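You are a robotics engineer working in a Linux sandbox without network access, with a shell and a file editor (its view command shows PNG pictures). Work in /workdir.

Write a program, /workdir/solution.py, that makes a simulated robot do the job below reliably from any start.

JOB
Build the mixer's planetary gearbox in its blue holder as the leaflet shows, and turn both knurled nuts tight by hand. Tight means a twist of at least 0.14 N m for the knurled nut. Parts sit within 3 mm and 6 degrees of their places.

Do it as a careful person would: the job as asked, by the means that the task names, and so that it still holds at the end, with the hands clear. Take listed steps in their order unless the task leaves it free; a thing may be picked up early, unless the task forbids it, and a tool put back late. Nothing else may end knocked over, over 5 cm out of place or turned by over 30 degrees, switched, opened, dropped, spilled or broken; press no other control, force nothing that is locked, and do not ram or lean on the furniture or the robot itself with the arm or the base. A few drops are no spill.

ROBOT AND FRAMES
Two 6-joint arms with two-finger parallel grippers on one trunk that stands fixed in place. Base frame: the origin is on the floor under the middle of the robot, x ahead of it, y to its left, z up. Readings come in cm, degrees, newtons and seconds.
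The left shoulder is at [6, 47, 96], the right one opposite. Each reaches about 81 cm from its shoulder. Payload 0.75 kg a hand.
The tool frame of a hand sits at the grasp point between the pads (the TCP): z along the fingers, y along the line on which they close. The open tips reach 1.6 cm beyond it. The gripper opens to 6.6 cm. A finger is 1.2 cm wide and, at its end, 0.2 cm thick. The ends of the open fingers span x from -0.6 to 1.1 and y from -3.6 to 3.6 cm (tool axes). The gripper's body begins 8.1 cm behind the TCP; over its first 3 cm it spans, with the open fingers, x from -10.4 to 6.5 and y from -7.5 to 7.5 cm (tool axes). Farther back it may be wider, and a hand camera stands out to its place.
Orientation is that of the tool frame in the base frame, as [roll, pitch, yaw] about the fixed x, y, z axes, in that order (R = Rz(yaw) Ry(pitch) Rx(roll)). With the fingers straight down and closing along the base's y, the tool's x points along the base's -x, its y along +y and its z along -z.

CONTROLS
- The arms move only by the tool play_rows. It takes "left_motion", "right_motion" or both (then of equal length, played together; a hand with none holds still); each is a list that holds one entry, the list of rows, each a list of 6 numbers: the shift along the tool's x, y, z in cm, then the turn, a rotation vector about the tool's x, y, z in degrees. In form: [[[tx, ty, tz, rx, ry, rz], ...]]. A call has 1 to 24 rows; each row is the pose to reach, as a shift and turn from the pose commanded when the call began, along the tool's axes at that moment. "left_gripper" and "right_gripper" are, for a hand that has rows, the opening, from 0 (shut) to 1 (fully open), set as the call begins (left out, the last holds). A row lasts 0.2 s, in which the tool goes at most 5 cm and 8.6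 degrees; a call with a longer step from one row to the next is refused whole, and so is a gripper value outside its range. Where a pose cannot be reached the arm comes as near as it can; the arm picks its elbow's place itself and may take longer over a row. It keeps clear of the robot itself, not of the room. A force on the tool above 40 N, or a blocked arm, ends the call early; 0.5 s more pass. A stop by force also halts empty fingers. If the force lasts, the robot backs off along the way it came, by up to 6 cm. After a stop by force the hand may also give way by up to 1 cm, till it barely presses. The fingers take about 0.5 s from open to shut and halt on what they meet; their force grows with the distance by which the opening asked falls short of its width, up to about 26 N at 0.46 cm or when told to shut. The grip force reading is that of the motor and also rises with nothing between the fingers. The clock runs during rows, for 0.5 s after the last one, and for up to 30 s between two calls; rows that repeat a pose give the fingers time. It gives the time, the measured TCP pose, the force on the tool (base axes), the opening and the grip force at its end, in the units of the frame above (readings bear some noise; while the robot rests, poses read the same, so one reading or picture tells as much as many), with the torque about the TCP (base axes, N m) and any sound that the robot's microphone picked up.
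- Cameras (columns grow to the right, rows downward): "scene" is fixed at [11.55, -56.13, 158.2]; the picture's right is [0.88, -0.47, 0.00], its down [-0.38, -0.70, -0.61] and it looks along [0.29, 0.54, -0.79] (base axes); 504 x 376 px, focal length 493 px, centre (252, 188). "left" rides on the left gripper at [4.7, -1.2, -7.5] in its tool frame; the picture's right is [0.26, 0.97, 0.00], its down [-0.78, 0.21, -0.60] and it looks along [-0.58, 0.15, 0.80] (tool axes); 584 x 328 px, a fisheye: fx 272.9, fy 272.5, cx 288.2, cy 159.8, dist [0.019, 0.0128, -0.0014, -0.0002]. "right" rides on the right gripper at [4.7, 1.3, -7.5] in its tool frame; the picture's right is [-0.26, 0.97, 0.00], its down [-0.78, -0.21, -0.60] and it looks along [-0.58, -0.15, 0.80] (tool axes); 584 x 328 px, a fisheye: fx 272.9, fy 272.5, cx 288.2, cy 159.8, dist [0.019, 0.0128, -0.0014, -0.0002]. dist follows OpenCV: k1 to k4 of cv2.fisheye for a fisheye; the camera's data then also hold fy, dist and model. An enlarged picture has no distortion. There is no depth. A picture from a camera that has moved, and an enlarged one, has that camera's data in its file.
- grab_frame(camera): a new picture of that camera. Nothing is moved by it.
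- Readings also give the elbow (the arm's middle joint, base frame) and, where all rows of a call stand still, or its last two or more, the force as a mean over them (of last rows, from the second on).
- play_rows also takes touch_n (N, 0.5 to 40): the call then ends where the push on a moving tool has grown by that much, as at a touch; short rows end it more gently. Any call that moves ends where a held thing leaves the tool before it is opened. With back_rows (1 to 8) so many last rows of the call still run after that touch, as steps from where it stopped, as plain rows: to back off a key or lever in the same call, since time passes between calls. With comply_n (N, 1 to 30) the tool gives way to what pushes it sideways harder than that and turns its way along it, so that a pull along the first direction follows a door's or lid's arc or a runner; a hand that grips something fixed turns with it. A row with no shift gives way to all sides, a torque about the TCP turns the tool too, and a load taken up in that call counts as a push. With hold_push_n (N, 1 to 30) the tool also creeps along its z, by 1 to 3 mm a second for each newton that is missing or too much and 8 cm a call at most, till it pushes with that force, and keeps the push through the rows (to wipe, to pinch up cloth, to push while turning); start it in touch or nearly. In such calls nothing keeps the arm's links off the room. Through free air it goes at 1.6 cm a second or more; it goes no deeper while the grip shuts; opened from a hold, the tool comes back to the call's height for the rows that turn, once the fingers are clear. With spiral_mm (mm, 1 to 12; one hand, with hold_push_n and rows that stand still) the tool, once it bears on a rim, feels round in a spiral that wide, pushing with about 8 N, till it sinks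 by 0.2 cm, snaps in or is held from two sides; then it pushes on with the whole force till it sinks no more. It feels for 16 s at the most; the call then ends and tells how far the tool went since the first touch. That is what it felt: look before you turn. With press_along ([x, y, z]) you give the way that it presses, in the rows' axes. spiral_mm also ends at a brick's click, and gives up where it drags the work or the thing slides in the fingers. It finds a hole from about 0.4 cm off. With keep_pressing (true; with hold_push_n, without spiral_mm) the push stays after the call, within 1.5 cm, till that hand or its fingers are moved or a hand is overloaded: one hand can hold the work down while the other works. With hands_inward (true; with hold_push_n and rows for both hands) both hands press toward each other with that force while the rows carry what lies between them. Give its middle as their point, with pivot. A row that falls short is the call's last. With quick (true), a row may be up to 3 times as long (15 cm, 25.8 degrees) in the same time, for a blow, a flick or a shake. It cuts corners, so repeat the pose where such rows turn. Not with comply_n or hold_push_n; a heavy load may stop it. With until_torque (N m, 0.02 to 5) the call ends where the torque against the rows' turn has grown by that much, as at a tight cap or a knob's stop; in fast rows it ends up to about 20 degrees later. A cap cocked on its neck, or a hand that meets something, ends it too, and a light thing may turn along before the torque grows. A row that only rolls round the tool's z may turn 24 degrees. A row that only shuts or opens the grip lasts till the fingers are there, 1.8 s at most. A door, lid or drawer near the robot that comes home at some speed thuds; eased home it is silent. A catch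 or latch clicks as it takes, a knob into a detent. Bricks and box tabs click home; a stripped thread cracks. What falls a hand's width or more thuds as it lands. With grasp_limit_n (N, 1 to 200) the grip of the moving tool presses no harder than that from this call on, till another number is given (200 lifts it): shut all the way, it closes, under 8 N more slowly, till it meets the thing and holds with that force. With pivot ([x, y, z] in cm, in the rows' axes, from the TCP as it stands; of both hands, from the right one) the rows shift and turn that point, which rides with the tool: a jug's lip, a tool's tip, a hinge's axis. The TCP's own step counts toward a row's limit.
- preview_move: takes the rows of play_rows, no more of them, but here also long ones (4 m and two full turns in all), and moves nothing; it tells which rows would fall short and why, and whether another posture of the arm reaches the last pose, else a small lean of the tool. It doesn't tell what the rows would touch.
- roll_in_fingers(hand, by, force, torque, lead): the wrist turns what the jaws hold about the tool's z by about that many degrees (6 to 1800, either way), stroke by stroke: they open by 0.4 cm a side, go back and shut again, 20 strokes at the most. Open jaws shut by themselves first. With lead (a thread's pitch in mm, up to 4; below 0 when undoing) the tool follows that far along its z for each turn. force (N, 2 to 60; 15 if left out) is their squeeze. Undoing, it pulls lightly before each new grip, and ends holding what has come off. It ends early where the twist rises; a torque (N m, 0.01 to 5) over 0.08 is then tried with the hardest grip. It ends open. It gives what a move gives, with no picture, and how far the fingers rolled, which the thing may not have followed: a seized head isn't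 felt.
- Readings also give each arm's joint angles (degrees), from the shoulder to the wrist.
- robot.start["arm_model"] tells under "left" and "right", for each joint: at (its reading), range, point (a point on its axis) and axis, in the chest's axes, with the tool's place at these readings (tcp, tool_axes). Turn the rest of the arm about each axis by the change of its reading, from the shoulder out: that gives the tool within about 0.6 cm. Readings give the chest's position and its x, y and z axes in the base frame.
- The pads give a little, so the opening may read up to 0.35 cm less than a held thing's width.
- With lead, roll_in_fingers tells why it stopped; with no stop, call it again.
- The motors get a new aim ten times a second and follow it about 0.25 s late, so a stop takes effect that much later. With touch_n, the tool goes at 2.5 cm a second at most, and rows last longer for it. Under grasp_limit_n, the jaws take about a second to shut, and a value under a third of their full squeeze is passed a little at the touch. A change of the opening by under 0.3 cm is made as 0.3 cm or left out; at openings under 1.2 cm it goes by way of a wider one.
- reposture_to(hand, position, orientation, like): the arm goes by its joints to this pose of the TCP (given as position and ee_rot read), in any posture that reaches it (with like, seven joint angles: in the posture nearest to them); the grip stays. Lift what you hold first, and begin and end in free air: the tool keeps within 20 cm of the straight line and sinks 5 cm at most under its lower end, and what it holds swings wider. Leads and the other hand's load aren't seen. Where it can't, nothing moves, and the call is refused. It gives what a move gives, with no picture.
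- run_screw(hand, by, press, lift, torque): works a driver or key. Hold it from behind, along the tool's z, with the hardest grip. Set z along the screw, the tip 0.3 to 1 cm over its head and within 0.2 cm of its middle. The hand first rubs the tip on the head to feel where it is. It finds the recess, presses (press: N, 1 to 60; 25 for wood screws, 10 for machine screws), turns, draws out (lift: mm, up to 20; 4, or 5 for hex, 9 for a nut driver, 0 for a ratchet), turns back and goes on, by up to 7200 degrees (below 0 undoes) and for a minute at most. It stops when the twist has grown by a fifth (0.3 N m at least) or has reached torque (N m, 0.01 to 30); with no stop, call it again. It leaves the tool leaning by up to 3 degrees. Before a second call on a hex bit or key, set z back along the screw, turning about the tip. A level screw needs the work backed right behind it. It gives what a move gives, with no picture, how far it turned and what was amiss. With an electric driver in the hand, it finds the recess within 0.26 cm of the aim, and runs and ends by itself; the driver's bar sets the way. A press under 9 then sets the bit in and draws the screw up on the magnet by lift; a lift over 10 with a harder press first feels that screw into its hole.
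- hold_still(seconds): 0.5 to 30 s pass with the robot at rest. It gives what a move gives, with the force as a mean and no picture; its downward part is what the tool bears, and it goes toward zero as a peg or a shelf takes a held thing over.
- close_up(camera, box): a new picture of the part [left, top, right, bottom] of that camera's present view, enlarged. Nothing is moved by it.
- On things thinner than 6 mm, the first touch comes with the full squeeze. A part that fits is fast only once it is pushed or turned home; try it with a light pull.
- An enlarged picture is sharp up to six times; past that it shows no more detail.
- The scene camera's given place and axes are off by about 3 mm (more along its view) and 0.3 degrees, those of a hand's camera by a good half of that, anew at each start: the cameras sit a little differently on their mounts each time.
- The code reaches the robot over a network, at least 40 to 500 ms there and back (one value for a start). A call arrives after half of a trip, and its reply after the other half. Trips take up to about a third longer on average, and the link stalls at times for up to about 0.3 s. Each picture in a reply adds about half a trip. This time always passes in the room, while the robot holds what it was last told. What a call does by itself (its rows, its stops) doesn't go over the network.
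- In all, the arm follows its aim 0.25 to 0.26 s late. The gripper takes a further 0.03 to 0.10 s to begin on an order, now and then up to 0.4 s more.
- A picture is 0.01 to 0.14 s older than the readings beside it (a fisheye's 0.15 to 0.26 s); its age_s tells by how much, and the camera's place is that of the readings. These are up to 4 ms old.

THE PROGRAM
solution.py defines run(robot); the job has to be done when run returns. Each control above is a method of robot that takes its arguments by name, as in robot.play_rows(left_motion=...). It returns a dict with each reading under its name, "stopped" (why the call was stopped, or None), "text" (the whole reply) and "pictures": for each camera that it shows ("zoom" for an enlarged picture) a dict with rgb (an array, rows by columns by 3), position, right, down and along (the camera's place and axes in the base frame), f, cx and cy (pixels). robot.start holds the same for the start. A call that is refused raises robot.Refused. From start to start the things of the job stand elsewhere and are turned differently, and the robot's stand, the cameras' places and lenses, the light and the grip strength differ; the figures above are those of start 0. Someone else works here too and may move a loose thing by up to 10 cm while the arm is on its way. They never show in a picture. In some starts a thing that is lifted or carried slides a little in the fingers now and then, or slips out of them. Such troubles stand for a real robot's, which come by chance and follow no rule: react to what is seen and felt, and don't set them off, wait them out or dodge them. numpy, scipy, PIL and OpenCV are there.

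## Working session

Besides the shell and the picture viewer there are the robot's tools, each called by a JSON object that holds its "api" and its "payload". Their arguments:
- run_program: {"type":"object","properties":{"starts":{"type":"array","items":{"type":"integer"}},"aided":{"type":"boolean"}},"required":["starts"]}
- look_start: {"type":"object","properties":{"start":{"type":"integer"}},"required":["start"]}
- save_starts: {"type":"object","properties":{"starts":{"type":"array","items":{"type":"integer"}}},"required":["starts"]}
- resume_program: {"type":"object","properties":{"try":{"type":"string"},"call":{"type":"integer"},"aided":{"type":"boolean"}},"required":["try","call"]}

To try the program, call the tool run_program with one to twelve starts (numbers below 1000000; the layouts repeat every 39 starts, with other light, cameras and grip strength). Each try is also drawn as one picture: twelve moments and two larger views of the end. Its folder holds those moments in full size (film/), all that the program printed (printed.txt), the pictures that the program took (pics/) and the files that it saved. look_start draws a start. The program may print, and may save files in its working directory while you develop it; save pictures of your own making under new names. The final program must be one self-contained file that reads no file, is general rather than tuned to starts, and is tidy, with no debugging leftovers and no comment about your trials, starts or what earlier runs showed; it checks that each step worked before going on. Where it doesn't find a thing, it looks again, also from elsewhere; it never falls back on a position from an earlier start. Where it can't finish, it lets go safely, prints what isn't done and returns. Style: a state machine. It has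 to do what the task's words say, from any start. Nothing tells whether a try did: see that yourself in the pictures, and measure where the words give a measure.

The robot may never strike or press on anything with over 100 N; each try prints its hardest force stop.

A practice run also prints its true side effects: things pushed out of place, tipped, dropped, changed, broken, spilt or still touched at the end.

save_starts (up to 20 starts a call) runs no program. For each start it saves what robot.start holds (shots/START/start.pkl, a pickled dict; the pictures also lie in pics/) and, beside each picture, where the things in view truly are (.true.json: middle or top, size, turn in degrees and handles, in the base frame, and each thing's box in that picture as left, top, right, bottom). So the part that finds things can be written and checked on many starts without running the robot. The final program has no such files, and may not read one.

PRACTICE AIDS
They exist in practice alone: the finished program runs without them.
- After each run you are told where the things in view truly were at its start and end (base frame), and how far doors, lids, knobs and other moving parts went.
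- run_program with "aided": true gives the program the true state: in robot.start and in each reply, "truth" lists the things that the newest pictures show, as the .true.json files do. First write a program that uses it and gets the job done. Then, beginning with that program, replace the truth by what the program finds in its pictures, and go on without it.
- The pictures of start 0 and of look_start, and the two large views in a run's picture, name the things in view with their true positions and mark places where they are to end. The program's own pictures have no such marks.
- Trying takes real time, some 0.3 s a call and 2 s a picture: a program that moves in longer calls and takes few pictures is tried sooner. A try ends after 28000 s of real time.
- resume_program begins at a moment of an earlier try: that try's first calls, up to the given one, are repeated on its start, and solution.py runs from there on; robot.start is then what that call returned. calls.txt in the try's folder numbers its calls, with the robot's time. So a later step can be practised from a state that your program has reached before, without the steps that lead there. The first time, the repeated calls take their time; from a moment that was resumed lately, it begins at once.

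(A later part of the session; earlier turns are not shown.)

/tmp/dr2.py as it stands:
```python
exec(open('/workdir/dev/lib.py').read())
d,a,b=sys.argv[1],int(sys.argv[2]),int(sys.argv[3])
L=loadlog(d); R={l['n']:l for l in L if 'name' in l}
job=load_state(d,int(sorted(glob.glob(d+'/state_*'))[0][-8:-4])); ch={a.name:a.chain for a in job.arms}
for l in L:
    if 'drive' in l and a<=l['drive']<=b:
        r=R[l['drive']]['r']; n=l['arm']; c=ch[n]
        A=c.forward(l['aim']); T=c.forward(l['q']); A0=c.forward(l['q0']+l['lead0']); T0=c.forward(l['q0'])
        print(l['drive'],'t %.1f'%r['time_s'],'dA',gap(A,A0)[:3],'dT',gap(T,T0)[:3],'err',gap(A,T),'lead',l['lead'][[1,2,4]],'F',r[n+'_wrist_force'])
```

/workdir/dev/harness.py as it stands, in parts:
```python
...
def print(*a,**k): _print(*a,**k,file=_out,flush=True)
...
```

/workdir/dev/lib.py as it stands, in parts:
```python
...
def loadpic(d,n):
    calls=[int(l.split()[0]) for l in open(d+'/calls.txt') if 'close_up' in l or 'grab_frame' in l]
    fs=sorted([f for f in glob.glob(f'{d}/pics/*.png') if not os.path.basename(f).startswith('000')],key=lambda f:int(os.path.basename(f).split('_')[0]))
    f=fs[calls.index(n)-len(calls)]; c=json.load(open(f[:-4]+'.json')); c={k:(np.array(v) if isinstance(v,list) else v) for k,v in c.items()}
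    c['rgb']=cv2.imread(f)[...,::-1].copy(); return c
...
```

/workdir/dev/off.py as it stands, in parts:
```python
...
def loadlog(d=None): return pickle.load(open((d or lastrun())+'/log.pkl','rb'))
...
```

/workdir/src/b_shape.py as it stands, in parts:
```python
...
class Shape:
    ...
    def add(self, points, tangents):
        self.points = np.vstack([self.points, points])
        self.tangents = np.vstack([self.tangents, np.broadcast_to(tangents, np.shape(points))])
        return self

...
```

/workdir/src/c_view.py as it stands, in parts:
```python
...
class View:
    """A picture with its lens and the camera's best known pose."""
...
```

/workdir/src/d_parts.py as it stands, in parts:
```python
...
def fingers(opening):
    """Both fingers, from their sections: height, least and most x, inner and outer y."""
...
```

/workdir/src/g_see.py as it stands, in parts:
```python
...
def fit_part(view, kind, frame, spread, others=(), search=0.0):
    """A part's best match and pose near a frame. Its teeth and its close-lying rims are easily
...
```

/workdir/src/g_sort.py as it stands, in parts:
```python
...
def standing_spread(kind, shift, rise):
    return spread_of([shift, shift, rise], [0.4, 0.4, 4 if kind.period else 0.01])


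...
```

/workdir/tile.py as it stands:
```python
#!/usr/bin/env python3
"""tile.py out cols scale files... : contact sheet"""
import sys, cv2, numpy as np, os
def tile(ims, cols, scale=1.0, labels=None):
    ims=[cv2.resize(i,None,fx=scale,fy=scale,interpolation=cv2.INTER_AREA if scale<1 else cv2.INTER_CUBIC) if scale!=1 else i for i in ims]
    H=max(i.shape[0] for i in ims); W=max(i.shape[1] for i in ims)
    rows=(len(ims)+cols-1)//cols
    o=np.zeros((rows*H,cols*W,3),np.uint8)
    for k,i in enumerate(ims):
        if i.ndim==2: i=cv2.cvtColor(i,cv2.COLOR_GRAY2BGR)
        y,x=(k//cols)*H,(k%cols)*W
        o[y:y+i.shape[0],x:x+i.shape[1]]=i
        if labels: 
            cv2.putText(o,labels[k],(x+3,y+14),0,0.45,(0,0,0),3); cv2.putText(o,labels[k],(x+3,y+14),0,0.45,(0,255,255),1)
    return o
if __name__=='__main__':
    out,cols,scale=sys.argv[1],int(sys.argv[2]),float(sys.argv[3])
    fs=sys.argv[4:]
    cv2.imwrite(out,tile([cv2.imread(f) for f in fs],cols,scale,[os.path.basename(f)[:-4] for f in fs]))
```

View /workdir/v/a.png

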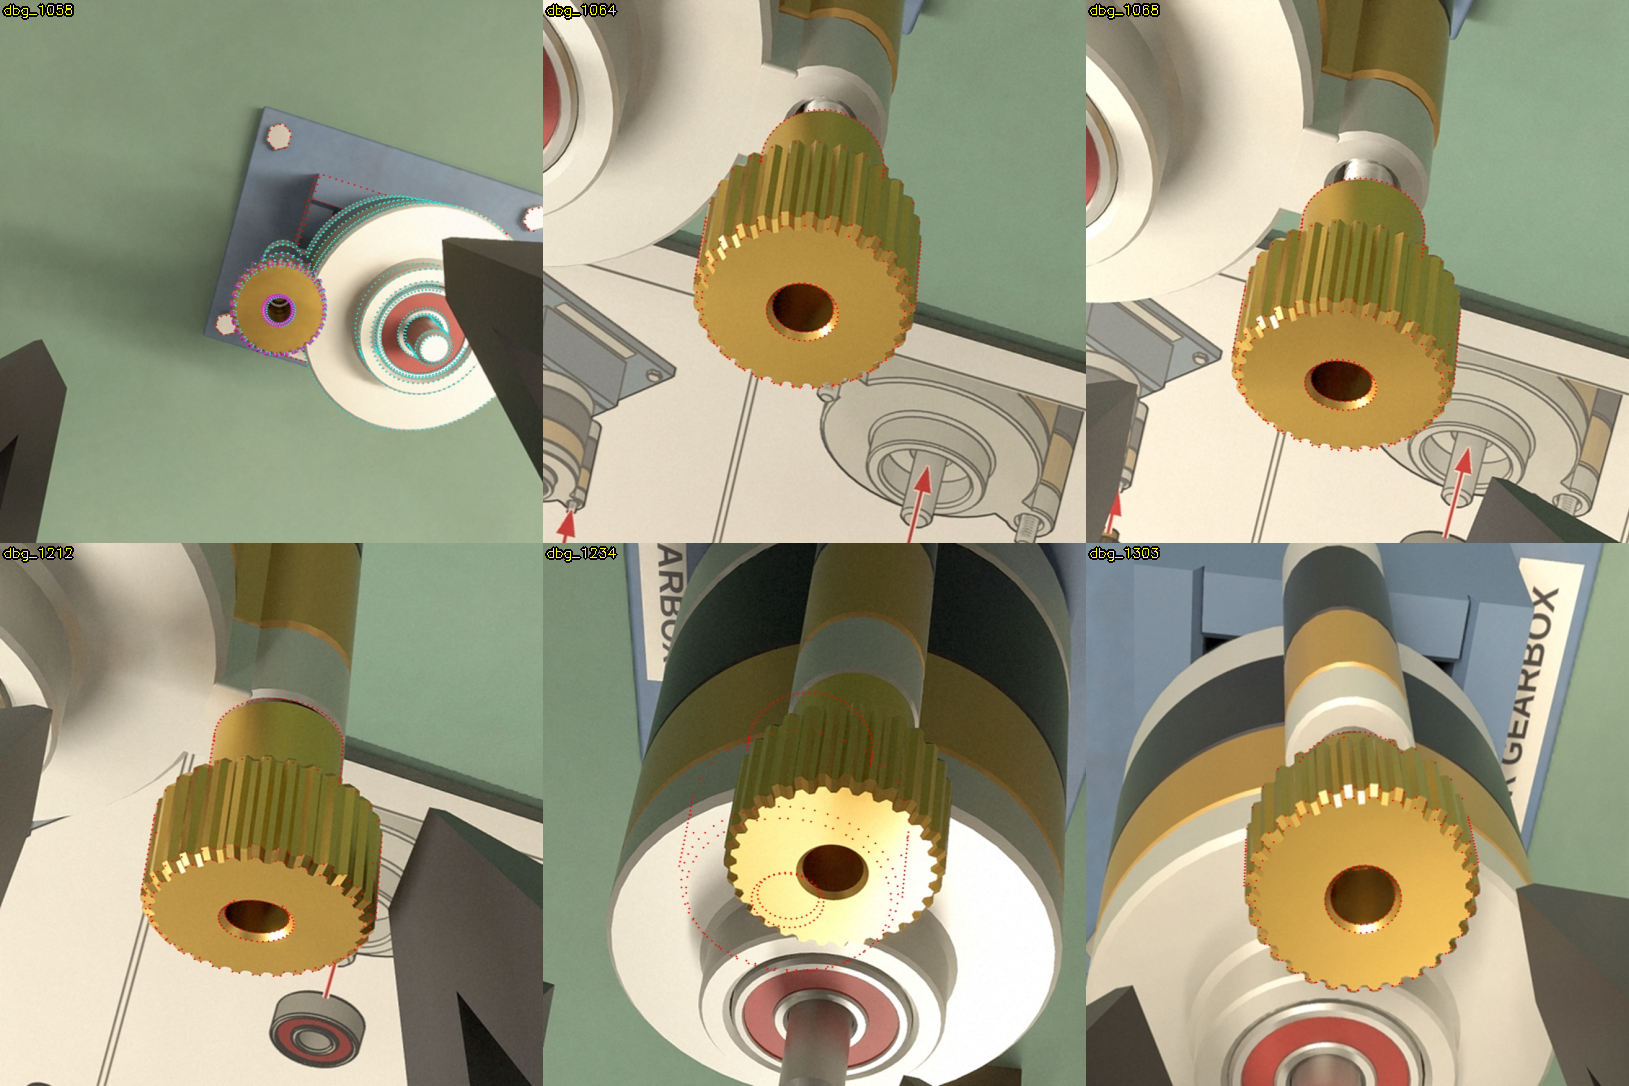

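```bash
cd /workdir; cat > /tmp/x.py <<'E'
exec(open('/workdir/dev/lib.py').read())
import re,copy
def scaled(kind,k):
    s=copy.deepcopy(kind.shape); s.points=s.points*(k,k,1); s.barrels=[(c,r*k,h) for c,r,h in s.barrels]; s.tubes=[(x,y,r*k,b*k,l,h) for x,y,r,b,l,h in s.tubes]
    n=copy.copy(kind); n.shape=s; return n
O=collections.defaultdict(list)
for d in sorted(glob.glob('runs/026_*'))+['runs/036_start1']:
    ns={int(m.group(1)):float(m.group(2)) for l in open(d+'/notes.txt') if (m:=re.match(r'(\d+): (?:placed|nut) (\S+)',l))}
    seen=set()
    for l in loadlog(d):
        if 'fit' in l and ns.get(l['fit'],0)>.55 and len(l['bodies'])==1 and l['bodies'][0][0] in('NUT','STEEL_PLANET','BRONZE_PLANET','SMALL_BEARING','PINION') and l['fit'] not in seen and all(s is None or s=='HOLDER' or isinstance(s,float) or g==.02 for s,f,g in l['others']):
            if l['bodies'][0][0]=='NUT' and l['fit'] not in(1058,1064,1068,1296,1299,1303): continue
            seen.add(l['fit']); v=View(loadpic(d,l['fit']),l['frame'])
            g=lambda s:fingers(s) if isinstance(s,float) else (globals()[s].shape if isinstance(globals()[s],Kind) else globals()[s])
            v.blockers=[(g(s),f,gr) for s,f,gr in l['others'] if s is not None]; T=l['bodies'][0][1].copy()
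            if l['bodies'][0][0]=='NUT': T[2,3]=83.7
            O[l['bodies'][0][0]].append((v,T))
for name,obs in O.items():
    for k in (.98,.99,1,1.01,1.02,1.03):
        kind=scaled(globals()[name],k); r=[fit_part(v,kind,T,standing_spread(kind,.1,.3)) for v,T in obs[:12]]
        print(name,k,'match %.2f'%np.mean([m for m,f in r]),np.array([f[2,3]-T[2,3] for (m,f),(v,T) in zip(r,obs)]))
E
python3 /tmp/x.py
```

```text
STEEL_PLANET 0.98 match 0.83 [-0.03 -0.04  0.04  0.52  0.48  0.5   0.16  0.27 -0.08  0.14  0.03 -0.08]
STEEL_PLANET 0.99 match 0.85 [-0.15 -0.14 -0.19  0.4   0.36  0.38 -0.08  0.07 -0.11 -0.07 -0.14  0.4 ]
STEEL_PLANET 1 match 0.86 [-0.24 -0.27 -0.33  0.23 -0.05  0.25 -0.21 -0.12 -0.3  -0.14 -0.28  0.27]
STEEL_PLANET 1.01 match 0.86 [-0.36 -0.46 -0.41 -0.11 -0.22  0.13 -0.39 -0.19 -0.37 -0.27 -0.42  0.13]
STEEL_PLANET 1.02 match 0.86 [-0.5  -0.66  0.02  0.02 -0.32 -0.   -0.42 -0.29 -0.49 -0.4  -0.56 -0.07]
STEEL_PLANET 1.03 match 0.87 [-0.75 -0.79 -0.68 -0.07 -0.42 -0.13 -0.64 -0.51 -0.6  -0.5  -0.69 -0.16]
BRONZE_PLANET 0.98 match 0.81 [0.2  0.32 0.17 0.38 0.36 0.19 0.12 0.04 0.23]
BRONZE_PLANET 0.99 match 0.82 [ 0.06  0.17 -0.06  0.27  0.24  0.06 -0.1  -0.1  -0.02]
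BRONZE_PLANET 1 match 0.84 [-0.17  0.06 -0.13 -0.13 -0.12 -0.07 -0.16 -0.22 -0.12]
BRONZE_PLANET 1.01 match 0.84 [-0.31 -0.06 -0.25 -0.24 -0.24 -0.21 -0.27 -0.28 -0.25]
BRONZE_PLANET 1.02 match 0.85 [-0.44 -0.18 -0.49 -0.06 -0.1  -0.33 -0.47 -0.45 -0.41]
BRONZE_PLANET 1.03 match 0.86 [-0.57 -0.34 -0.61 -0.51 -0.21 -0.44 -0.58 -0.54 -0.49]
PINION 0.98 match 0.76 [0.44 0.22 0.23]
PINION 0.99 match 0.76 [0.33 0.13 0.12]
PINION 1 match 0.78 [ 0.22 -0.1  -0.05]
PINION 1.01 match 0.78 [ 0.06 -0.2  -0.11]
PINION 1.02 match 0.79 [-0.06 -0.16 -0.22]
PINION 1.03 match 0.78 [-0.11 -0.39 -0.33]
SMALL_BEARING 0.98 match 0.75 [0.43 0.14 0.03]
SMALL_BEARING 0.99 match 0.75 [ 0.31  0.11 -0.07]
SMALL_BEARING 1 match 0.74 [ 0.18 -0.22 -0.21]
SMALL_BEARING 1.01 match 0.75 [-0.31 -0.36 -0.35]
SMALL_BEARING 1.02 match 0.75 [-0.5  -0.47 -0.51]
SMALL_BEARING 1.03 match 0.76 [-0.62 -0.57 -0.64]
NUT 0.98 match 0.63 [0.55 0.23 0.24 0.59 0.45 0.44]
NUT 0.99 match 0.64 [0.43 0.14 0.18 0.51 0.35 0.36]
NUT 1 match 0.65 [0.3  0.08 0.08 0.39 0.26 0.27]
NUT 1.01 match 0.65 [ 0.2  -0.    0.02  0.27  0.15  0.18]
NUT 1.02 match 0.65 [ 0.06 -0.07 -0.03  0.12  0.05  0.1 ]
NUT 1.03 match 0.65 [-0.04 -0.13 -0.09  0.   -0.04  0.02]
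```

```bash
cd /workdir; python3 - <<'E'
import re,glob,collections,numpy as np
np.set_printoptions(precision=2,suppress=True,linewidth=200)
D=collections.defaultdict(list)
for f in sorted(glob.glob('runs/026_*/notes.txt')):
    cur=None; per=[]
    for l in open(f):
        m=re.match(r'\d+: == (.*) (left|right) (\S+)',l)
        if m: cur=[m.group(1),m.group(2),int(m.group(3)),[]]; per.append(cur)
        m=re.match(r'\d+: locate .* (0\.\d+) \[(.*)\]',l)
        if m and cur and float(m.group(1))>.55: cur[3].append([float(x) for x in m.group(2).split()])
    out=[]
    for k,a,lean,v in per:
        if len(v)>=2: D[k].append([v[0][2],v[0][2]+v[1][2]]); out.append('%s%s%+.2f'%(k.split()[0][:3]+k.split()[-1][:2],a[0].upper(),v[0][2]+v[1][2]))
    print(f[5:16],*out)
for k,v in D.items():
    v=np.array(v); print('%-24s n=%d'%(k,len(v)),'first',v[:,0].mean().round(2),v[:,0].std().round(2),'second',v[:,1].mean().round(2),v[:,1].std().round(2))
E
```

```text
026_start0/ houhoR-0.09 larbeL-0.07 outcaR-0.12 steplR-0.07 steplR-0.16 steplR-0.09 steplR-0.07 talgeL+0.01
026_start1/ motpiR-0.02 motpiR-0.03 houhoR-0.08 larbeL-0.01 outcaR-0.12 steplR+0.05 steplR+0.08 steplR+0.17 steplR+0.13 talgeL-0.03 blacaR-0.12 broplR+0.17 broplR+0.19 broplR+0.09 shogeL-0.01 motpiR-0.06 endcoL+0.05 smabeR-0.11
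026_start14 houhoL-0.03 larbeL-0.02 outcaR-0.03 steplL+0.06 steplL+0.07 steplL+0.07 steplR+0.06 talgeL-0.03
026_start2/ houhoL-0.12 larbeL-0.06 outcaR+0.03 steplR+0.04 steplR+0.06 steplR+0.09 steplR+0.12 talgeL-0.04 talgeR-0.04 blacaR+0.00 broplL+0.00 broplR+0.12 broplR+0.14 shogeL-0.07 shogeL-0.07 motpiR-0.07 endcoL+0.03 smabeR-0.58 smabeL-0.09
026_start3/ houhoL+0.00 larbeL+0.03 outcaR+0.07 steplL+0.18 steplL+0.15 steplL+0.14 steplR-0.05 talgeL+0.00
026_start5/ outcaR-0.07 houhoL-0.06 larbeL-0.02 outcaR-0.05 outcaL+0.02 steplR+0.02 steplR+0.01 steplR-0.01 steplR+0.05 talgeL-0.02 blacaR-0.08 broplL+0.11 broplR-0.01 broplR+0.04 broplR+0.08 shogeL-0.06 motpiR-0.07 endcoL+0.03
026_start7/ houhoL+0.15 larbeL+0.12 larbeL+0.12 larbeL+0.11 larbeL-0.02 larbeL+0.13 larbeL+0.08
026_start8/ houhoL-0.05 larbeR-0.11 outcaR-0.08 steplL+0.11 steplR+0.01
housing                  n=8 first -0.07 0.08 second -0.04 0.08
large bearing            n=13 first 0.01 0.09 second 0.02 0.08
output carrier           n=9 first -0.03 0.06 second -0.04 0.06
steel planet             n=26 first -0.09 0.19 second 0.05 0.08
tall black ring gear     n=7 first 0.01 0.03 second -0.02 0.02
motor pinion             n=5 first -0.04 0.06 second -0.05 0.02
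black planet carrier     n=3 first -0.03 0.04 second -0.07 0.05
bronze planet            n=10 first 0.13 0.05 second 0.09 0.06
short bronze ring gear   n=4 first -0.09 0.03 second -0.05 0.02
end cover                n=3 first -0.01 0.05 second 0.04 0.01
small bearing            n=3 first -0.28 0.05 second -0.26 0.23
```

```bash
cd /workdir; grep -n -E "left the tool|SLID|not in the fingers|did not shut" runs/0[2-3]*/notes.txt | cut -c1-220; for s in 0 1 2 3 5 7 8 14; do grep -E "^(pick|insert|check|choose|set_down|recover|search|Not)" runs/026_start$s/notes.txt | sort | uniq -c | sed "s/^/$s /" | cut -c1-120; done
```

```text
runs/023_start1/notes.txt:281:520: TROUBLE the black planet carrier is not in the fingers
runs/023_start2/notes.txt:14:59: !! play_rows ['stopped in row 7 (left hand): the held thing left the tool; the commanded pose is now the measured one']
runs/023_start2/notes.txt:15:59: TROUBLE stopped in row 7 (left hand): the held thing left the tool; the commanded pose is now the measured one
runs/026_start0/notes.txt:300:275: grip 0.55 [-0.05 -0.05  0.01 -0.12  0.79 -0.25] SLID 0.63 [-0.08 -0.09  0.01 -1.61  1.77 -0.28]
runs/026_start0/notes.txt:338:417: grip 0.50 [-0.04 -0.04  0.05 -0.03  0.1  -5.19] SLID 0.70 [-0.32 -0.62  0.1  -7.4   4.01  0.51]
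runs/026_start1/notes.txt:256:406: grip 0.79 [-0.   -0.   -0.01  0.01 -0.   -0.08] SLID 0.87 [-0.03 -0.03 -0.16  1.16  0.17 -0.23]
runs/026_start1/notes.txt:287:451: grip 0.58 [-0.   -0.   -0.01  0.02 -0.02 -0.17] SLID 0.66 [-0.02 -0.01 -0.14  1.97 -1.32 -0.43]
runs/026_start1/notes.txt:402:660: grip 0.79 [ 0.   -0.01 -0.01  0.01  0.01  0.03] SLID 0.88 [-0.02 -0.04 -0.15  1.32  0.63 -0.12]
runs/026_start1/notes.txt:532:886: grip 0.60 [-0.04  0.07 -0.02 -0.14 -0.36 -1.67] SLID 0.72 [ 0.04  0.02  0.16 -2.07 -3.19 -1.32]
runs/026_start14/notes.txt:192:332: grip 0.56 [-0.   -0.02 -0.03 -0.02  0.03 -0.77] SLID 0.67 [ 0.03 -0.08 -0.32  1.61 -0.82 -0.7 ]
runs/026_start14/notes.txt:240:412: grip 0.26 [-0.01 -0.02 -0.02  0.07  0.07  1.76] SLID 0.70 [ 0.02 -0.06 -0.34 -0.69 -1.22  1.95]
runs/026_start2/notes.txt:248:276: grip 0.61 [ 0.08  0.1   0.02 -0.01 -0.59  1.42] SLID 0.80 [ 0.25  0.07  0.   -0.33 -2.62  0.1 ]
runs/026_start2/notes.txt:375:475: grip 0.26 [ 0.03  0.13 -0.04  0.09 -0.   -1.51] SLID 0.38 [ 0.02 -0.25 -0.46 -2.27  2.36 -0.74]
runs/026_start2/notes.txt:376:insert: the tall black ring gear is not in the fingers
runs/026_start2/notes.txt:377:479: grip 0.28 [ 0.02  0.13 -0.04  0.09  0.   -1.31] SLID 0.43 [-0.   -0.22 -0.55 -1.07  1.99 -1.39]
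runs/026_start2/notes.txt:506:738: !! play_rows ['stopped in row 6 (left hand): the held thing left the tool; the commanded pose is now the measured one']
runs/026_start2/notes.txt:507:insert: stopped in row 6 (left hand): the held thing left the tool; the commanded pose is now the measured one
runs/026_start3/notes.txt:316:399: grip 0.73 [-0.01  0.01 -0.    0.03  0.02 -0.05] SLID 0.84 [-0.03 -0.   -0.1   0.97  1.05 -0.14]
runs/026_start7/notes.txt:225:179: grip 0.28 [ 0.06 -0.11 -0.02 -0.15 -0.01  0.66] SLID 0.73 [ 0.2  -0.18 -0.03 -0.11 -0.54  0.05]
runs/026_start7/notes.txt:244:pick: the fingers did not shut on the large bearing
runs/026_start7/notes.txt:259:pick: the fingers did not shut on the large bearing
runs/026_start7/notes.txt:272:pick: the fingers did not shut on the large bearing
runs/026_start7/notes.txt:286:pick: the fingers did not shut on the large bearing
runs/026_start7/notes.txt:299:pick: the fingers did not shut on the large bearing
runs/026_start7/notes.txt:312:pick: the fingers did not shut on the large bearing
runs/026_start8/notes.txt:432:insert: the steel planet is not in the fingers
runs/026_start8/notes.txt:434:set_down: the steel planet is not in the fingers
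runs/026_start8/notes.txt:436:set_down: the steel planet is not in the fingers
runs/026_start8/notes.txt:438:set_down: the steel planet is not in the fingers
runs/026_start8/notes.txt:440:set_down: the steel planet is not in the fingers
runs/026_start8/notes.txt:442:set_down: the steel planet is not in the fingers
runs/030_start1/notes.txt:60:1194: !! play_rows ['stopped in row 13 (left hand): the held thing left the tool; the commanded pose is now the measured one']
runs/033_start1/notes.txt:5:1152: grip 0.58 [-0.01 -0.07 -0.01 -0.18 -0.16 -0.55] SLID 0.68 [ 0.03 -0.09  0.02 -1.07 -1.28 -0.31]
runs/036_start1/notes.txt:179:1404: !! play_rows ['stopped in row 21 (right hand): the held thing left the tool; the commanded pose is now the measured one']
runs/036_start1/notes.txt:180:screw: stopped in row 21 (right hand): the held thing left the tool; the commanded pose is now the measured one
0       1 Not done: black planet carrier, bronze planet, bronze planet, bronze planet, short bronze ring gear, motor pin
0       6 pick: the black planet carrier is not where it was
1       1 pick: the arm does not get to its place
2       1 insert: stopped in row 6 (left hand): the held thing left the tool; the commanded pose is now the measured one
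2       1 insert: the arm does not get to its place
2       1 insert: the tall black ring gear is not in the fingers
3       1 Not done: black planet carrier, bronze planet, bronze planet, bronze planet, short bronze ring gear, motor pin
3       6 pick: the black planet carrier is not where it was
5       2 insert: the arm does not get to its place
5       1 pick: the small bearing is not where it was
7       1 Not done: large bearing, output carrier, steel planet, steel planet, steel planet, steel planet, tall black ri
7       6 pick: the fingers did not shut on the large bearing
8       1 Not done: steel planet, steel planet, steel planet, tall black ring gear, black planet carrier, bronze planet,
8       1 insert: the steel planet is not in the fingers
8       5 set_down: the steel planet is not in the fingers
14       1 Not done: black planet carrier, bronze planet, bronze planet, bronze planet, short bronze ring gear, motor pi
14       6 pick: the black planet carrier is not where it was
```

```bash
cd /workdir; sed -n '366,380p;500,522p' runs/026_start2/notes.txt | cut -c1-200; sed -n 330,342p runs/026_start0/notes.txt | cut -c1-250; sed -n 420,433p runs/026_start8/notes.txt | cut -c1-330; python3 tile.py v/a.png 3 0.55 runs/026_start2/dbg_04{72,75,79}.jpg runs/026_start0/dbg_0417.jpg runs/026_start14/dbg_0412.jpg $(ls runs/026_start8/dbg_* | tail -7 | head -1)
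```

```text
455: placed 0.77 [-0.05 -0.04 -0.2  -0.03  0.06 -3.88]
   TRUTH [43.6, 0.1, 80.3] [79.7, 80.9] tilt 0 seat z 79.65 
455: == tall black ring gear left -20 80 260 0.49
459: locate tall black ring gear 0.83 [-0.    0.14 -0.   -0.    0.24  0.03] black
462: locate tall black ring gear 0.85 [-0.01 -0.   -0.04 -0.06  0.22 -0.03] black
469: opening 5.50 [-0.02  0.06  0.02  0.37 -0.05  0.18]
472: grip 0.79 [ 0.   -0.   -0.   -0.01  0.07  0.02]
475: gearbox 0.67 1011 [-0.08 -0.1  -0.06  0.1   0.02  0.42]
475: carrier 0.66 [0.   0.01 0.   0.   0.   0.4 ]
475: grip 0.26 [ 0.03  0.13 -0.04  0.09 -0.   -1.51] SLID 0.38 [ 0.02 -0.25 -0.46 -2.27  2.36 -0.74]
insert: the tall black ring gear is not in the fingers
479: grip 0.28 [ 0.02  0.13 -0.04  0.09  0.   -1.31] SLID 0.43 [-0.   -0.22 -0.55 -1.07  1.99 -1.39]
488: set down 1.29/1 1.08/2 0.86/1 0.80/2 0.64/2 0.34/1 0.25/3 0.26/5
494: locate tall black ring gear 0.85 [-0.12  0.08 -0.04 -0.06 -0.07 -0.71] black
494: == tall black ring gear right -20 260 80 0.45
   TRUTH [44.2, 1.5, 81.9] [81.4, 82.3] tilt 0 seat z 81.48 
720: == short bronze ring gear left -15 100 280 0.32
725: locate short bronze ring gear 0.79 [ 0.    0.1  -0.12 -0.04  0.45 -0.1 ] bronze
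728: locate short bronze ring gear 0.80 [-0.    0.    0.05  0.1   0.26  0.06] bronze
734: opening 5.50 [-0.09 -0.06 -0.01 -0.12  0.09  0.12]
737: grip 0.78 [ 0.05  0.04  0.02 -0.11  0.11 -0.36]
738: !! play_rows ['stopped in row 6 (left hand): the held thing left the tool; the commanded pose is now the measured one']
insert: stopped in row 6 (left hand): the held thing left the tool; the commanded pose is now the measured one
745:   ident 8.6 short bronze ring gear:0.87/0.76/1.84 housing:0.46/0.20/0.00 output carrier:0.51/0.20/0.00
746:   ident 5.8 housing:0.22/0.17/0.00 output carrier:0.38/0.18/0.00 steel planet:0.45/0.30/0.00
746:   ident 1.8 steel planet:0.61/0.59/0.00 bronze planet:0.59/0.59/0.00 motor pinion:0.88/0.58/0.00
746:   ident 0.9 motor pinion:0.27/0.12/0.00
747:   ident 6.2 housing:0.24/0.11/0.00 output carrier:0.74/0.42/0.00 steel planet:0.49/0.49/0.00
747:   ident 1.6 steel planet:0.47/0.26/0.00 motor pinion:0.54/0.45/0.00
747:   ident 0.9 motor pinion:0.27/0.14/0.00
748:   ident 5.5 housing:0.25/0.17/0.00 output carrier:0.39/0.20/0.00 steel planet:0.42/0.24/0.00
748:   ident 4.0 housing:0.41/0.17/0.00 output carrier:0.31/0.23/0.00 steel planet:0.49/0.52/0.00
748:   ident 0.9 motor pinion:0.27/0.12/0.00
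748: == short bronze ring gear left -15 100 280 0.32
750: locate short bronze ring gear 0.80 [-0.02  0.03 -0.12  0.53 -0.04  0.01] bronze
753: locate short bronze ring gear 0.82 [ 0.02  0.    0.05  0.4  -0.17 -0.05] bronze
763: opening 5.49 [-0.01  0.03  0.07  0.81  0.11 -0.35]
766: grip 0.78 [-0.   -0.02  0.02  0.01  0.05 -0.18]
334: gearbox 0.69 249 [-0.06  0.09 -0.13  0.21 -0.12 -1.18]
334: grip 0.69 [ 0.01 -0.02 -0.01 -0.17 -0.16  0.01]
334: seen [ 0.06 -0.05 -5.56  0.94 -0.33 -1.21] over entry 1.36
346: gearbox 0.69 294 [ 0.03  0.    0.05  0.04 -0.04 -0.02]
346: grip 0.67 [ 0.   -0.01  0.   -0.08 -0.04  0.04]
346: seen [-0.05 -0.05 -4.76  1.55 -0.83 -0.18] over entry 0.56
415: down 0.56/0.07/0 0.07/0.29/2 -0.00/0.10/3 -0.00/0.08/5 -0.00/0.08/5 -0.02/0.14/5 -0.22/0.09/1 -0.45/0.18/3 -0.67/0.22/2 -0.99/0.07/2 -1.00/0.17/6 -1.02/0.18/7 -1.04/0.16/4 -1.05/0.16/5 -1.16/0.25/2 -1.70/0.26/4 -1.69/0.15/3 -1.78/0.16/4 -1.78/0.
417: gearbox 0.25 423 [-0.06  0.01 -0.16  0.18  0.01  0.54]
417: grip 0.50 [-0.04 -0.04  0.05 -0.03  0.1  -5.19] SLID 0.70 [-0.32 -0.62  0.1  -7.4   4.01  0.51]
417: seen [ 0.07  0.34 -0.81  8.76 -6.72 -1.97] over entry -3.39
   truth [55.3, -4.3, 78.3] [75.0, 81.7] yaw -29.0 tilt 11
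422: gearbox 0.65 1010 [ 0.06 -0.09  0.22 -0.47 -0.07  0.52]
422: carrier 0.81 [-0.01 -0.   -0.    0.    0.    0.76]
421: gearbox 0.64 680 [-0.05  0.05 -0.08 -0.14 -0.13 -0.1 ]
421: carrier 0.56 [ 0.01 -0.   -0.    0.    0.    0.17]
421: grip 0.60 [-0.   -0.01  0.   -0.01 -0.02  0.29]
421: seen [ 0.12  0.   -4.2   0.32 -0.06 -0.21] over entry 3.05
425: gearbox 0.60 743 [-0.04  0.03 -0.06 -0.04  0.08 -0.02]
425: carrier 0.47 [ 0.02 -0.    0.    0.    0.    0.69]
425: grip 0.59 [ 0.   -0.   -0.01 -0.01 -0.02 -0.4 ]
425: seen [ 0.09 -0.01 -1.85  0.35  0.08 -0.32] over entry 0.70
444: down 0.70/0.09/0 0.56/0.13/0 0.25/0.10/1 0.24/0.07/2 0.19/0.10/3 0.20/0.12/2 0.16/0.22/4 0.06/0.24/3 -0.03/0.10/2 -0.04/0.08/2 -0.05/0.24/-1 -0.06/0.21/1 -0.08/0.02/-0 -0.10/0.04/2 -0.12/0.06/2 -0.19/0.07/4 -0.22/0.10/2 -0.31/0.16/3 -0.36/0.18/3 -0.45/0.12/3 left -0.00
446: gearbox 0.49 763 [-0.05 -0.08  0.06  0.09 -0.17 -0.36]
446: carrier 0.44 [-0.05 -0.04  0.    0.   -0.   -8.59]
446: grip 0.27 [ 0.04 -0.02 -0.   -0.01  0.   -1.44]
insert: the steel planet is not in the fingers
450: grip 0.11 [ 0.04  0.01 -0.   -0.   -0.01 -1.06]
```

View /workdir/v/a.png

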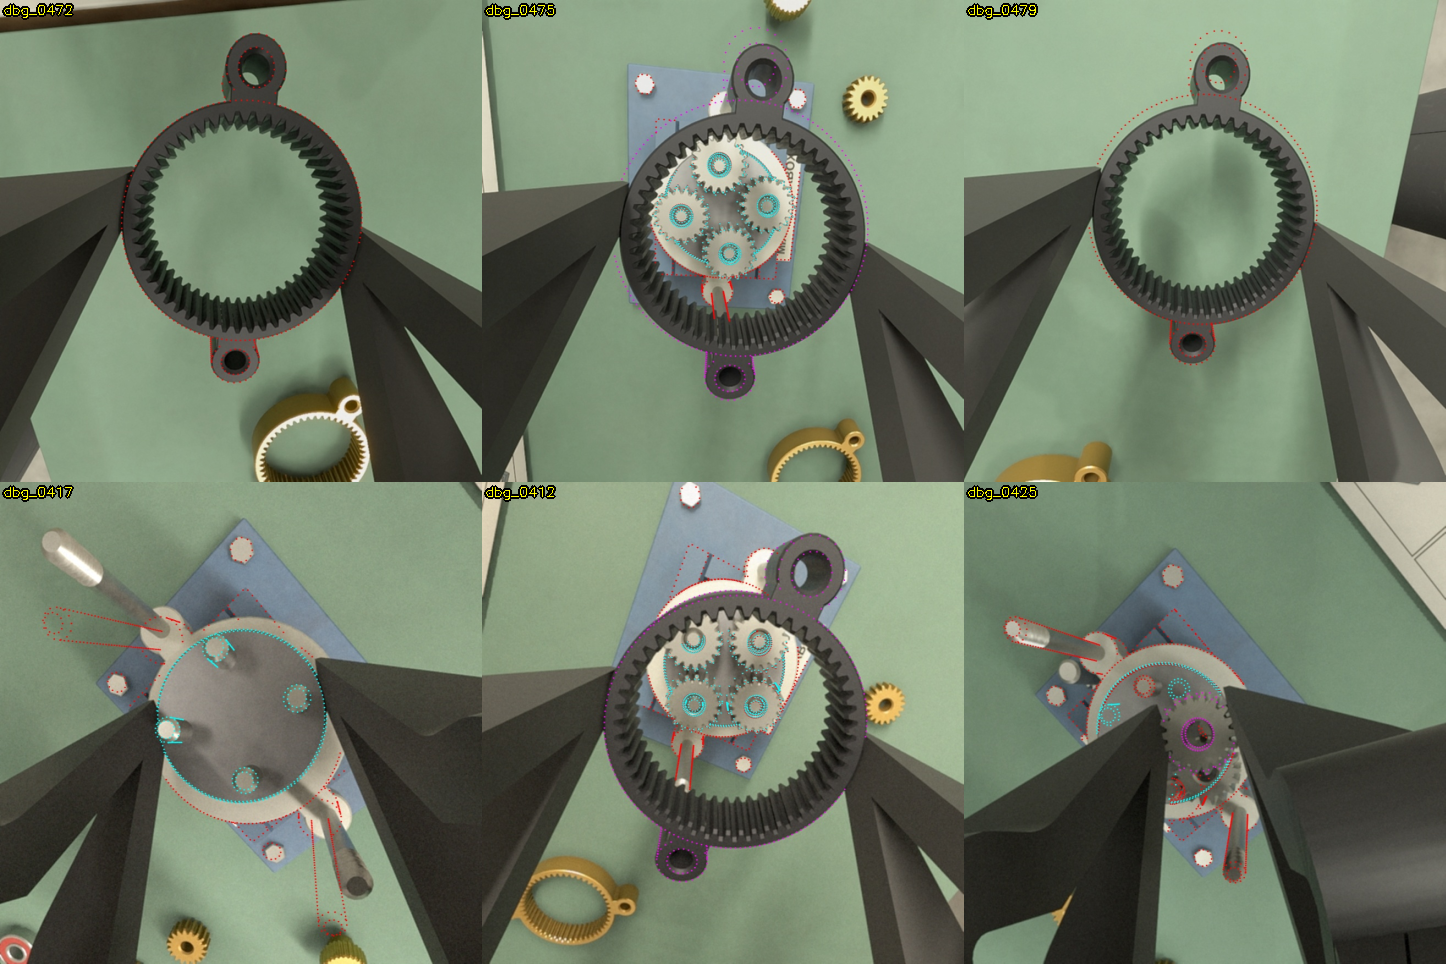

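```bash
cd /workdir; sed -n 336p runs/026_start0/notes.txt | fold -w 220; grep -h -A14 "== output carrier" runs/026_start*/notes.txt | grep " down " | cut -c1-900; sed -n 326,329p runs/026_start0/notes.txt; python3 /tmp/dr2.py runs/026_start0 355 415 | awk 'NR%3==1'
```

```text
415: down 0.56/0.07/0 0.07/0.29/2 -0.00/0.10/3 -0.00/0.08/5 -0.00/0.08/5 -0.02/0.14/5 -0.22/0.09/1 -0.45/0.18/3 -0.67/0.22/2 -0.99/0.07/2 -1.00/0.17/6 -1.02/0.18/7 -1.04/0.16/4 -1.05/0.16/5 -1.16/0.25/2 -1.70/0.26/4 -1.6
9/0.15/3 -1.78/0.16/4 -1.78/0.02/5 -1.79/0.10/6 -1.84/0.12/8 -1.85/0.11/6 -1.86/0.11/6 -1.87/0.09/6 -1.88/0.06/3 -1.88/0.05/3 -1.95/0.19/3 -1.94/0.18/3 -1.97/0.17/4 -1.99/0.05/6 -2.02/0.06/3 -2.04/0.06/3 -2.10/0.03/5 -2.
11/0.03/5 -2.13/0.04/5 -2.13/0.07/5 -2.13/0.06/5 -2.30/0.07/8 -2.32/0.02/3 -2.30/0.09/2 -2.37/0.03/5 -2.40/0.01/6 -2.51/0.01/3 -2.53/0.02/5 -2.56/0.01/5 -2.58/0.02/5 -2.59/0.03/4 -2.61/0.03/4 -2.62/0.03/4 -2.62/0.04/5 -2
.69/0.02/4 -2.70/0.02/5 -2.73/0.02/5 -2.76/0.01/6 -2.79/0.02/4 -2.81/0.01/4 -2.84/0.02/2 -3.18/0.09/3 -3.39/0.06/5 -3.50/0.08/3 -3.51/0.08/4 -3.51/0.02/4 -3.53/0.03/4 -3.54/0.02/4 -3.62/0.04/4 -3.63/0.04/4 -3.64/0.02/6 -
3.62/0.18/6 -3.61/0.17/3 -3.67/0.17/4 left 0.23
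415: down 0.56/0.07/0 0.07/0.29/2 -0.00/0.10/3 -0.00/0.08/5 -0.00/0.08/5 -0.02/0.14/5 -0.22/0.09/1 -0.45/0.18/3 -0.67/0.22/2 -0.99/0.07/2 -1.00/0.17/6 -1.02/0.18/7 -1.04/0.16/4 -1.05/0.16/5 -1.16/0.25/2 -1.70/0.26/4 -1.69/0.15/3 -1.78/0.16/4 -1.78/0.02/5 -1.79/0.10/6 -1.84/0.12/8 -1.85/0.11/6 -1.86/0.11/6 -1.87/0.09/6 -1.88/0.06/3 -1.88/0.05/3 -1.95/0.19/3 -1.94/0.18/3 -1.97/0.17/4 -1.99/0.05/6 -2.02/0.06/3 -2.04/0.06/3 -2.10/0.03/5 -2.11/0.03/5 -2.13/0.04/5 -2.13/0.07/5 -2.13/0.06/5 -2.30/0.07/8 -2.32/0.02/3 -2.30/0.09/2 -2.37/0.03/5 -2.40/0.01/6 -2.51/0.01/3 -2.53/0.02/5 -2.56/0.01/5 -2.58/0.02/5 -2.59/0.03/4 -2.61/0.03/4 -2.62/0.03/4 -2.62/0.04/5 -2.69/0.02/4 -2.70/0.02/5 -2.73/0.02/5 -2.76/0.01/6 -2.79/0.02/4 -2.81/0.01/4 -2.84/0.02/2 -3.18/0.09/3 -3.39/0.06/5 -3.50/0.08/3 -3.51/0.08/4 -3.51/0.02/4 -3.53/0.03/4 -3.54/0.02/4 -3.62/0.04/4 -3.63/0.04/4 -3.64/0.02/6 -3.62/0.18/6 -3.61/0.
376: down 0.56/0.11/0 0.38/0.24/-1 0.07/0.22/-0 0.10/0.17/1 -0.05/0.03/-1 -0.31/0.12/-1 -0.61/0.14/-0 -0.89/0.22/-0 -1.37/0.22/-1 -1.63/0.12/1 -1.90/0.11/3 -1.92/0.11/1 -1.95/0.16/4 -1.95/0.15/2 -2.02/0.13/4 -2.04/0.12/4 -2.12/0.12/3 -2.13/0.11/4 -2.15/0.09/4 -2.20/0.05/2 -2.78/0.18/2 -3.03/0.17/3 -3.46/0.18/2 -3.65/0.12/2 -3.88/0.11/4 left 0.02
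221: down 0.62/0.20/0 -0.15/0.12/1 -0.21/0.06/4 -0.23/0.06/4 -0.54/0.08/1 -0.93/0.11/2 -1.30/0.11/2 -1.62/0.09/1 -1.99/0.09/3 -2.25/0.10/2 -2.65/0.12/2 -3.06/0.09/2 -3.33/0.11/4 -3.37/0.10/3 -3.71/0.14/2 -3.74/0.10/4 -3.88/0.09/5 left 0.02
304: down 0.58/0.09/0 -0.17/0.06/-2 -0.76/0.04/-0 -1.27/0.13/-2 -1.94/0.18/-1 -2.52/0.22/0 -3.25/0.30/-1 -3.89/0.22/2 left 0.01
292: down 0.42/0.28/0 -0.26/0.19/1 -0.49/0.17/2 -1.27/0.26/1 -1.62/0.20/1 -1.88/0.10/2 -2.29/0.15/1 -2.47/0.11/4 -2.50/0.11/3 -2.51/0.12/4 -2.52/0.13/2 -2.77/0.13/3 -3.03/0.09/2 -3.46/0.09/2 -3.79/0.10/4 -3.79/0.12/2 -3.79/0.12/3 -3.80/0.12/5 -3.82/0.13/3 left 0.08
134: set down 1.18/0 1.00/1 0.92/2 0.73/1 0.55/1 0.32/1 0.16/1 0.03/2 -0.11/4 -0.12/8
255: set down 1.14/-4 0.54/2
312: down 0.58/0.06/0 0.54/0.17/2 0.31/0.20/1 0.01/0.09/1 -0.10/0.11/1 -0.06/0.05/0 -0.09/0.09/4 -0.11/0.09/2 -0.12/0.09/6 -0.18/0.12/2 -0.48/0.16/2 -0.79/0.19/1 -1.26/0.15/2 -1.63/0.13/1 -1.75/0.02/2 -1.91/0.15/5 -2.16/0.12/3 -2.20/0.11/1 -2.50/0.09/2 -2.86/0.05/1 -2.97/0.09/4 -3.10/0.06/1 -3.60/0.11/3 -3.73/0.06/2 -3.74/0.06/2 -3.82/0.04/4 -3.87/0.00/4 left 0.03
354: down 0.43/0.23/0 0.30/0.02/-0 0.26/0.02/-1 0.16/0.05/-0 -0.14/0.10/-1 -0.17/0.11/-1 -0.49/0.11/0 -0.68/0.08/0 -1.04/0.15/0 -1.18/0.17/1 -1.59/0.09/1 -2.08/0.12/-1 -2.24/0.07/2 -2.49/0.11/1 -2.75/0.08/1 -3.58/0.21/0 -3.65/0.12/2 -4.01/0.12/2 left -0.11
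319: locate output carrier 0.85 [-0.18  0.02 -0.12 -0.    0.    0.03] steel
322: locate output carrier 0.82 [ 0.04 -0.01  0.   -0.28 -0.49  0.06] steel
328: opening 4.22 [ 0.01  0.07 -0.09 -0.22 -0.36 -0.02]
331: grip 0.87 [-0.02  0.07 -0.01  0.43  0.54 -0.1 ]
355 t 583.1 dA [ 0.1   0.09 -0.3 ] dT [ 0.14  0.1  -0.31] err [ 0.13  0.11  0.19  0.44 -0.9  -0.09] lead [-0.5   0.83 -1.33] F [-11.8, -9.5, 0.0]
358 t 586.2 dA [-0.05 -0.06  0.02] dT [-0.01 -0.   -0.02] err [-0.1  -0.2  -0.29 -0.44  0.11  0.11] lead [-0.11  0.66 -0.18] F [-5.6, -3.5, 2.2]
361 t 589.5 dA [ 0.11  0.1  -0.29] dT [ 0.02  0.01 -0.53] err [ 0.09 -0.02  0.01  0.12 -0.62 -0.01] lead [-0.34  0.75 -0.97] F [-10.4, -8.0, 1.6]
364 t 592.6 dA [ 0.04  0.08 -0.  ] dT [ 0.1   0.11 -0.  ] err [ 0.08  0.06 -0.06  0.23 -0.85  0.03] lead [-0.36  1.   -1.44] F [-6.6, -5.6, 2.3]
367 t 595.9 dA [-0.   -0.04  0.05] dT [-0.02  0.   -0.01] err [-0.04 -0.13  0.03 -0.38 -0.23  0.47] lead [-0.26  0.39 -0.01] F [1.0, 0.3, 3.4]
370 t 599.1 dA [-0.1   0.07  0.  ] dT [-0.02 -0.02 -0.01] err [-0.14 -0.01  0.07 -0.13 -0.02  0.27] lead [-0.31  0.45 -0.04] F [-0.8, -1.5, 0.3]
373 t 602.3 dA [ 0.13  0.06 -0.03] dT [ 0.02 -0.01  0.01] err [ 0.14 -0.11 -0.02  0.19 -0.36  0.22] lead [-0.18  0.48 -0.62] F [-6.1, -4.5, 0.5]
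376 t 605.5 dA [-0.01  0.01  0.  ] dT [-0.   -0.01 -0.03] err [ 0.2  -0.02 -0.01  0.37 -0.55 -0.09] lead [-0.15  0.48 -0.97] F [-11.9, -8.8, 0.6]
379 t 608.7 dA [0.04 0.02 0.02] dT [ 0.    0.   -0.01] err [ 0.27 -0.05  0.01  0.18 -0.94  0.04] lead [-0.21  0.57 -1.17] F [-5.6, -5.0, 2.6]
382 t 611.9 dA [-0.12 -0.05 -0.05] dT [-0.   -0.01 -0.  ] err [ 0.08 -0.03 -0.06  0.11 -0.57  0.27] lead [-0.22  0.66 -0.88] F [-9.1, -6.8, 3.0]
385 t 615.1 dA [ 0.01 -0.   -0.04] dT [-0.05 -0.02  0.02] err [ 0.14 -0.08  0.08 -0.15 -0.52  0.05] lead [-0.16  0.19 -0.35] F [-6.9, -3.9, 0.0]
388 t 618.3 dA [-0.05 -0.04 -0.03] dT [-0.    0.02 -0.1 ] err [ 0.09 -0.14 -0.04  0.04 -0.54 -0.02] lead [-0.44  1.03 -1.02] F [-11.3, -8.0, 0.4]
391 t 621.5 dA [ 0.01 -0.    0.01] dT [-0.01 -0.01 -0.02] err [ 0.17 -0.25 -0.15 -0.01 -0.4  -0.1 ] lead [-0.26  0.86 -0.88] F [-3.2, -1.7, 2.6]
394 t 624.7 dA [-0.   -0.02 -0.02] dT [ 0.    0.   -0.01] err [ 0.21 -0.26 -0.12  0.04 -0.39 -0.09] lead [-0.21  0.71 -0.78] F [-3.1, -2.1, 1.4]
397 t 628.0 dA [ 0.04  0.01 -0.14] dT [ 0.    0.   -0.01] err [ 0.33 -0.32 -0.17  0.12 -0.53 -0.32] lead [-0.18  0.8  -1.09] F [-6.9, -3.6, 2.7]
400 t 631.3 dA [-0.06 -0.   -0.01] dT [ 0.   -0.01 -0.03] err [ 0.24 -0.2  -0.04  0.45 -0.45 -0.01] lead [-0.31  0.87 -1.08] F [-11.0, -8.2, 1.9]
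403 t 634.5 dA [ 0.05  0.02 -0.31] dT [-0.03 -0.04 -0.34] err [ 0.32 -0.19  0.03  0.44 -0.57 -0.2 ] lead [-0.28  0.68 -1.05] F [-7.8, -5.5, 0.9]
406 t 637.8 dA [ 0.03  0.02 -0.12] dT [-0.   -0.01 -0.01] err [ 0.4  -0.09  0.21  0.37 -0.95  0.02] lead [-0.22  0.23 -0.91] F [-12.6, -8.8, 1.6]
409 t 641.1 dA [-0.01  0.   -0.05] dT [-0.    0.01 -0.01] err [ 0.38 -0.08  0.16  0.48 -0.84 -0.03] lead [-0.2   0.3  -0.98] F [-8.2, -5.3, 1.5]
412 t 644.3 dA [ 0.06  0.04 -0.01] dT [ 0.02  0.03 -0.01] err [ 0.5  -0.09  0.21  0.69 -1.22 -0.36] lead [-0.4   0.71 -1.69] F [-17.6, -12.6, 3.5]
415 t 647.5 dA [-0.1  -0.08 -0.06] dT [ 0.01 -0.   -0.06] err [ 0.2  -0.27  0.18  0.14 -0.71  0.02] lead [-0.75  1.27 -1.09] F [2.6, 2.9, 1.7]
```

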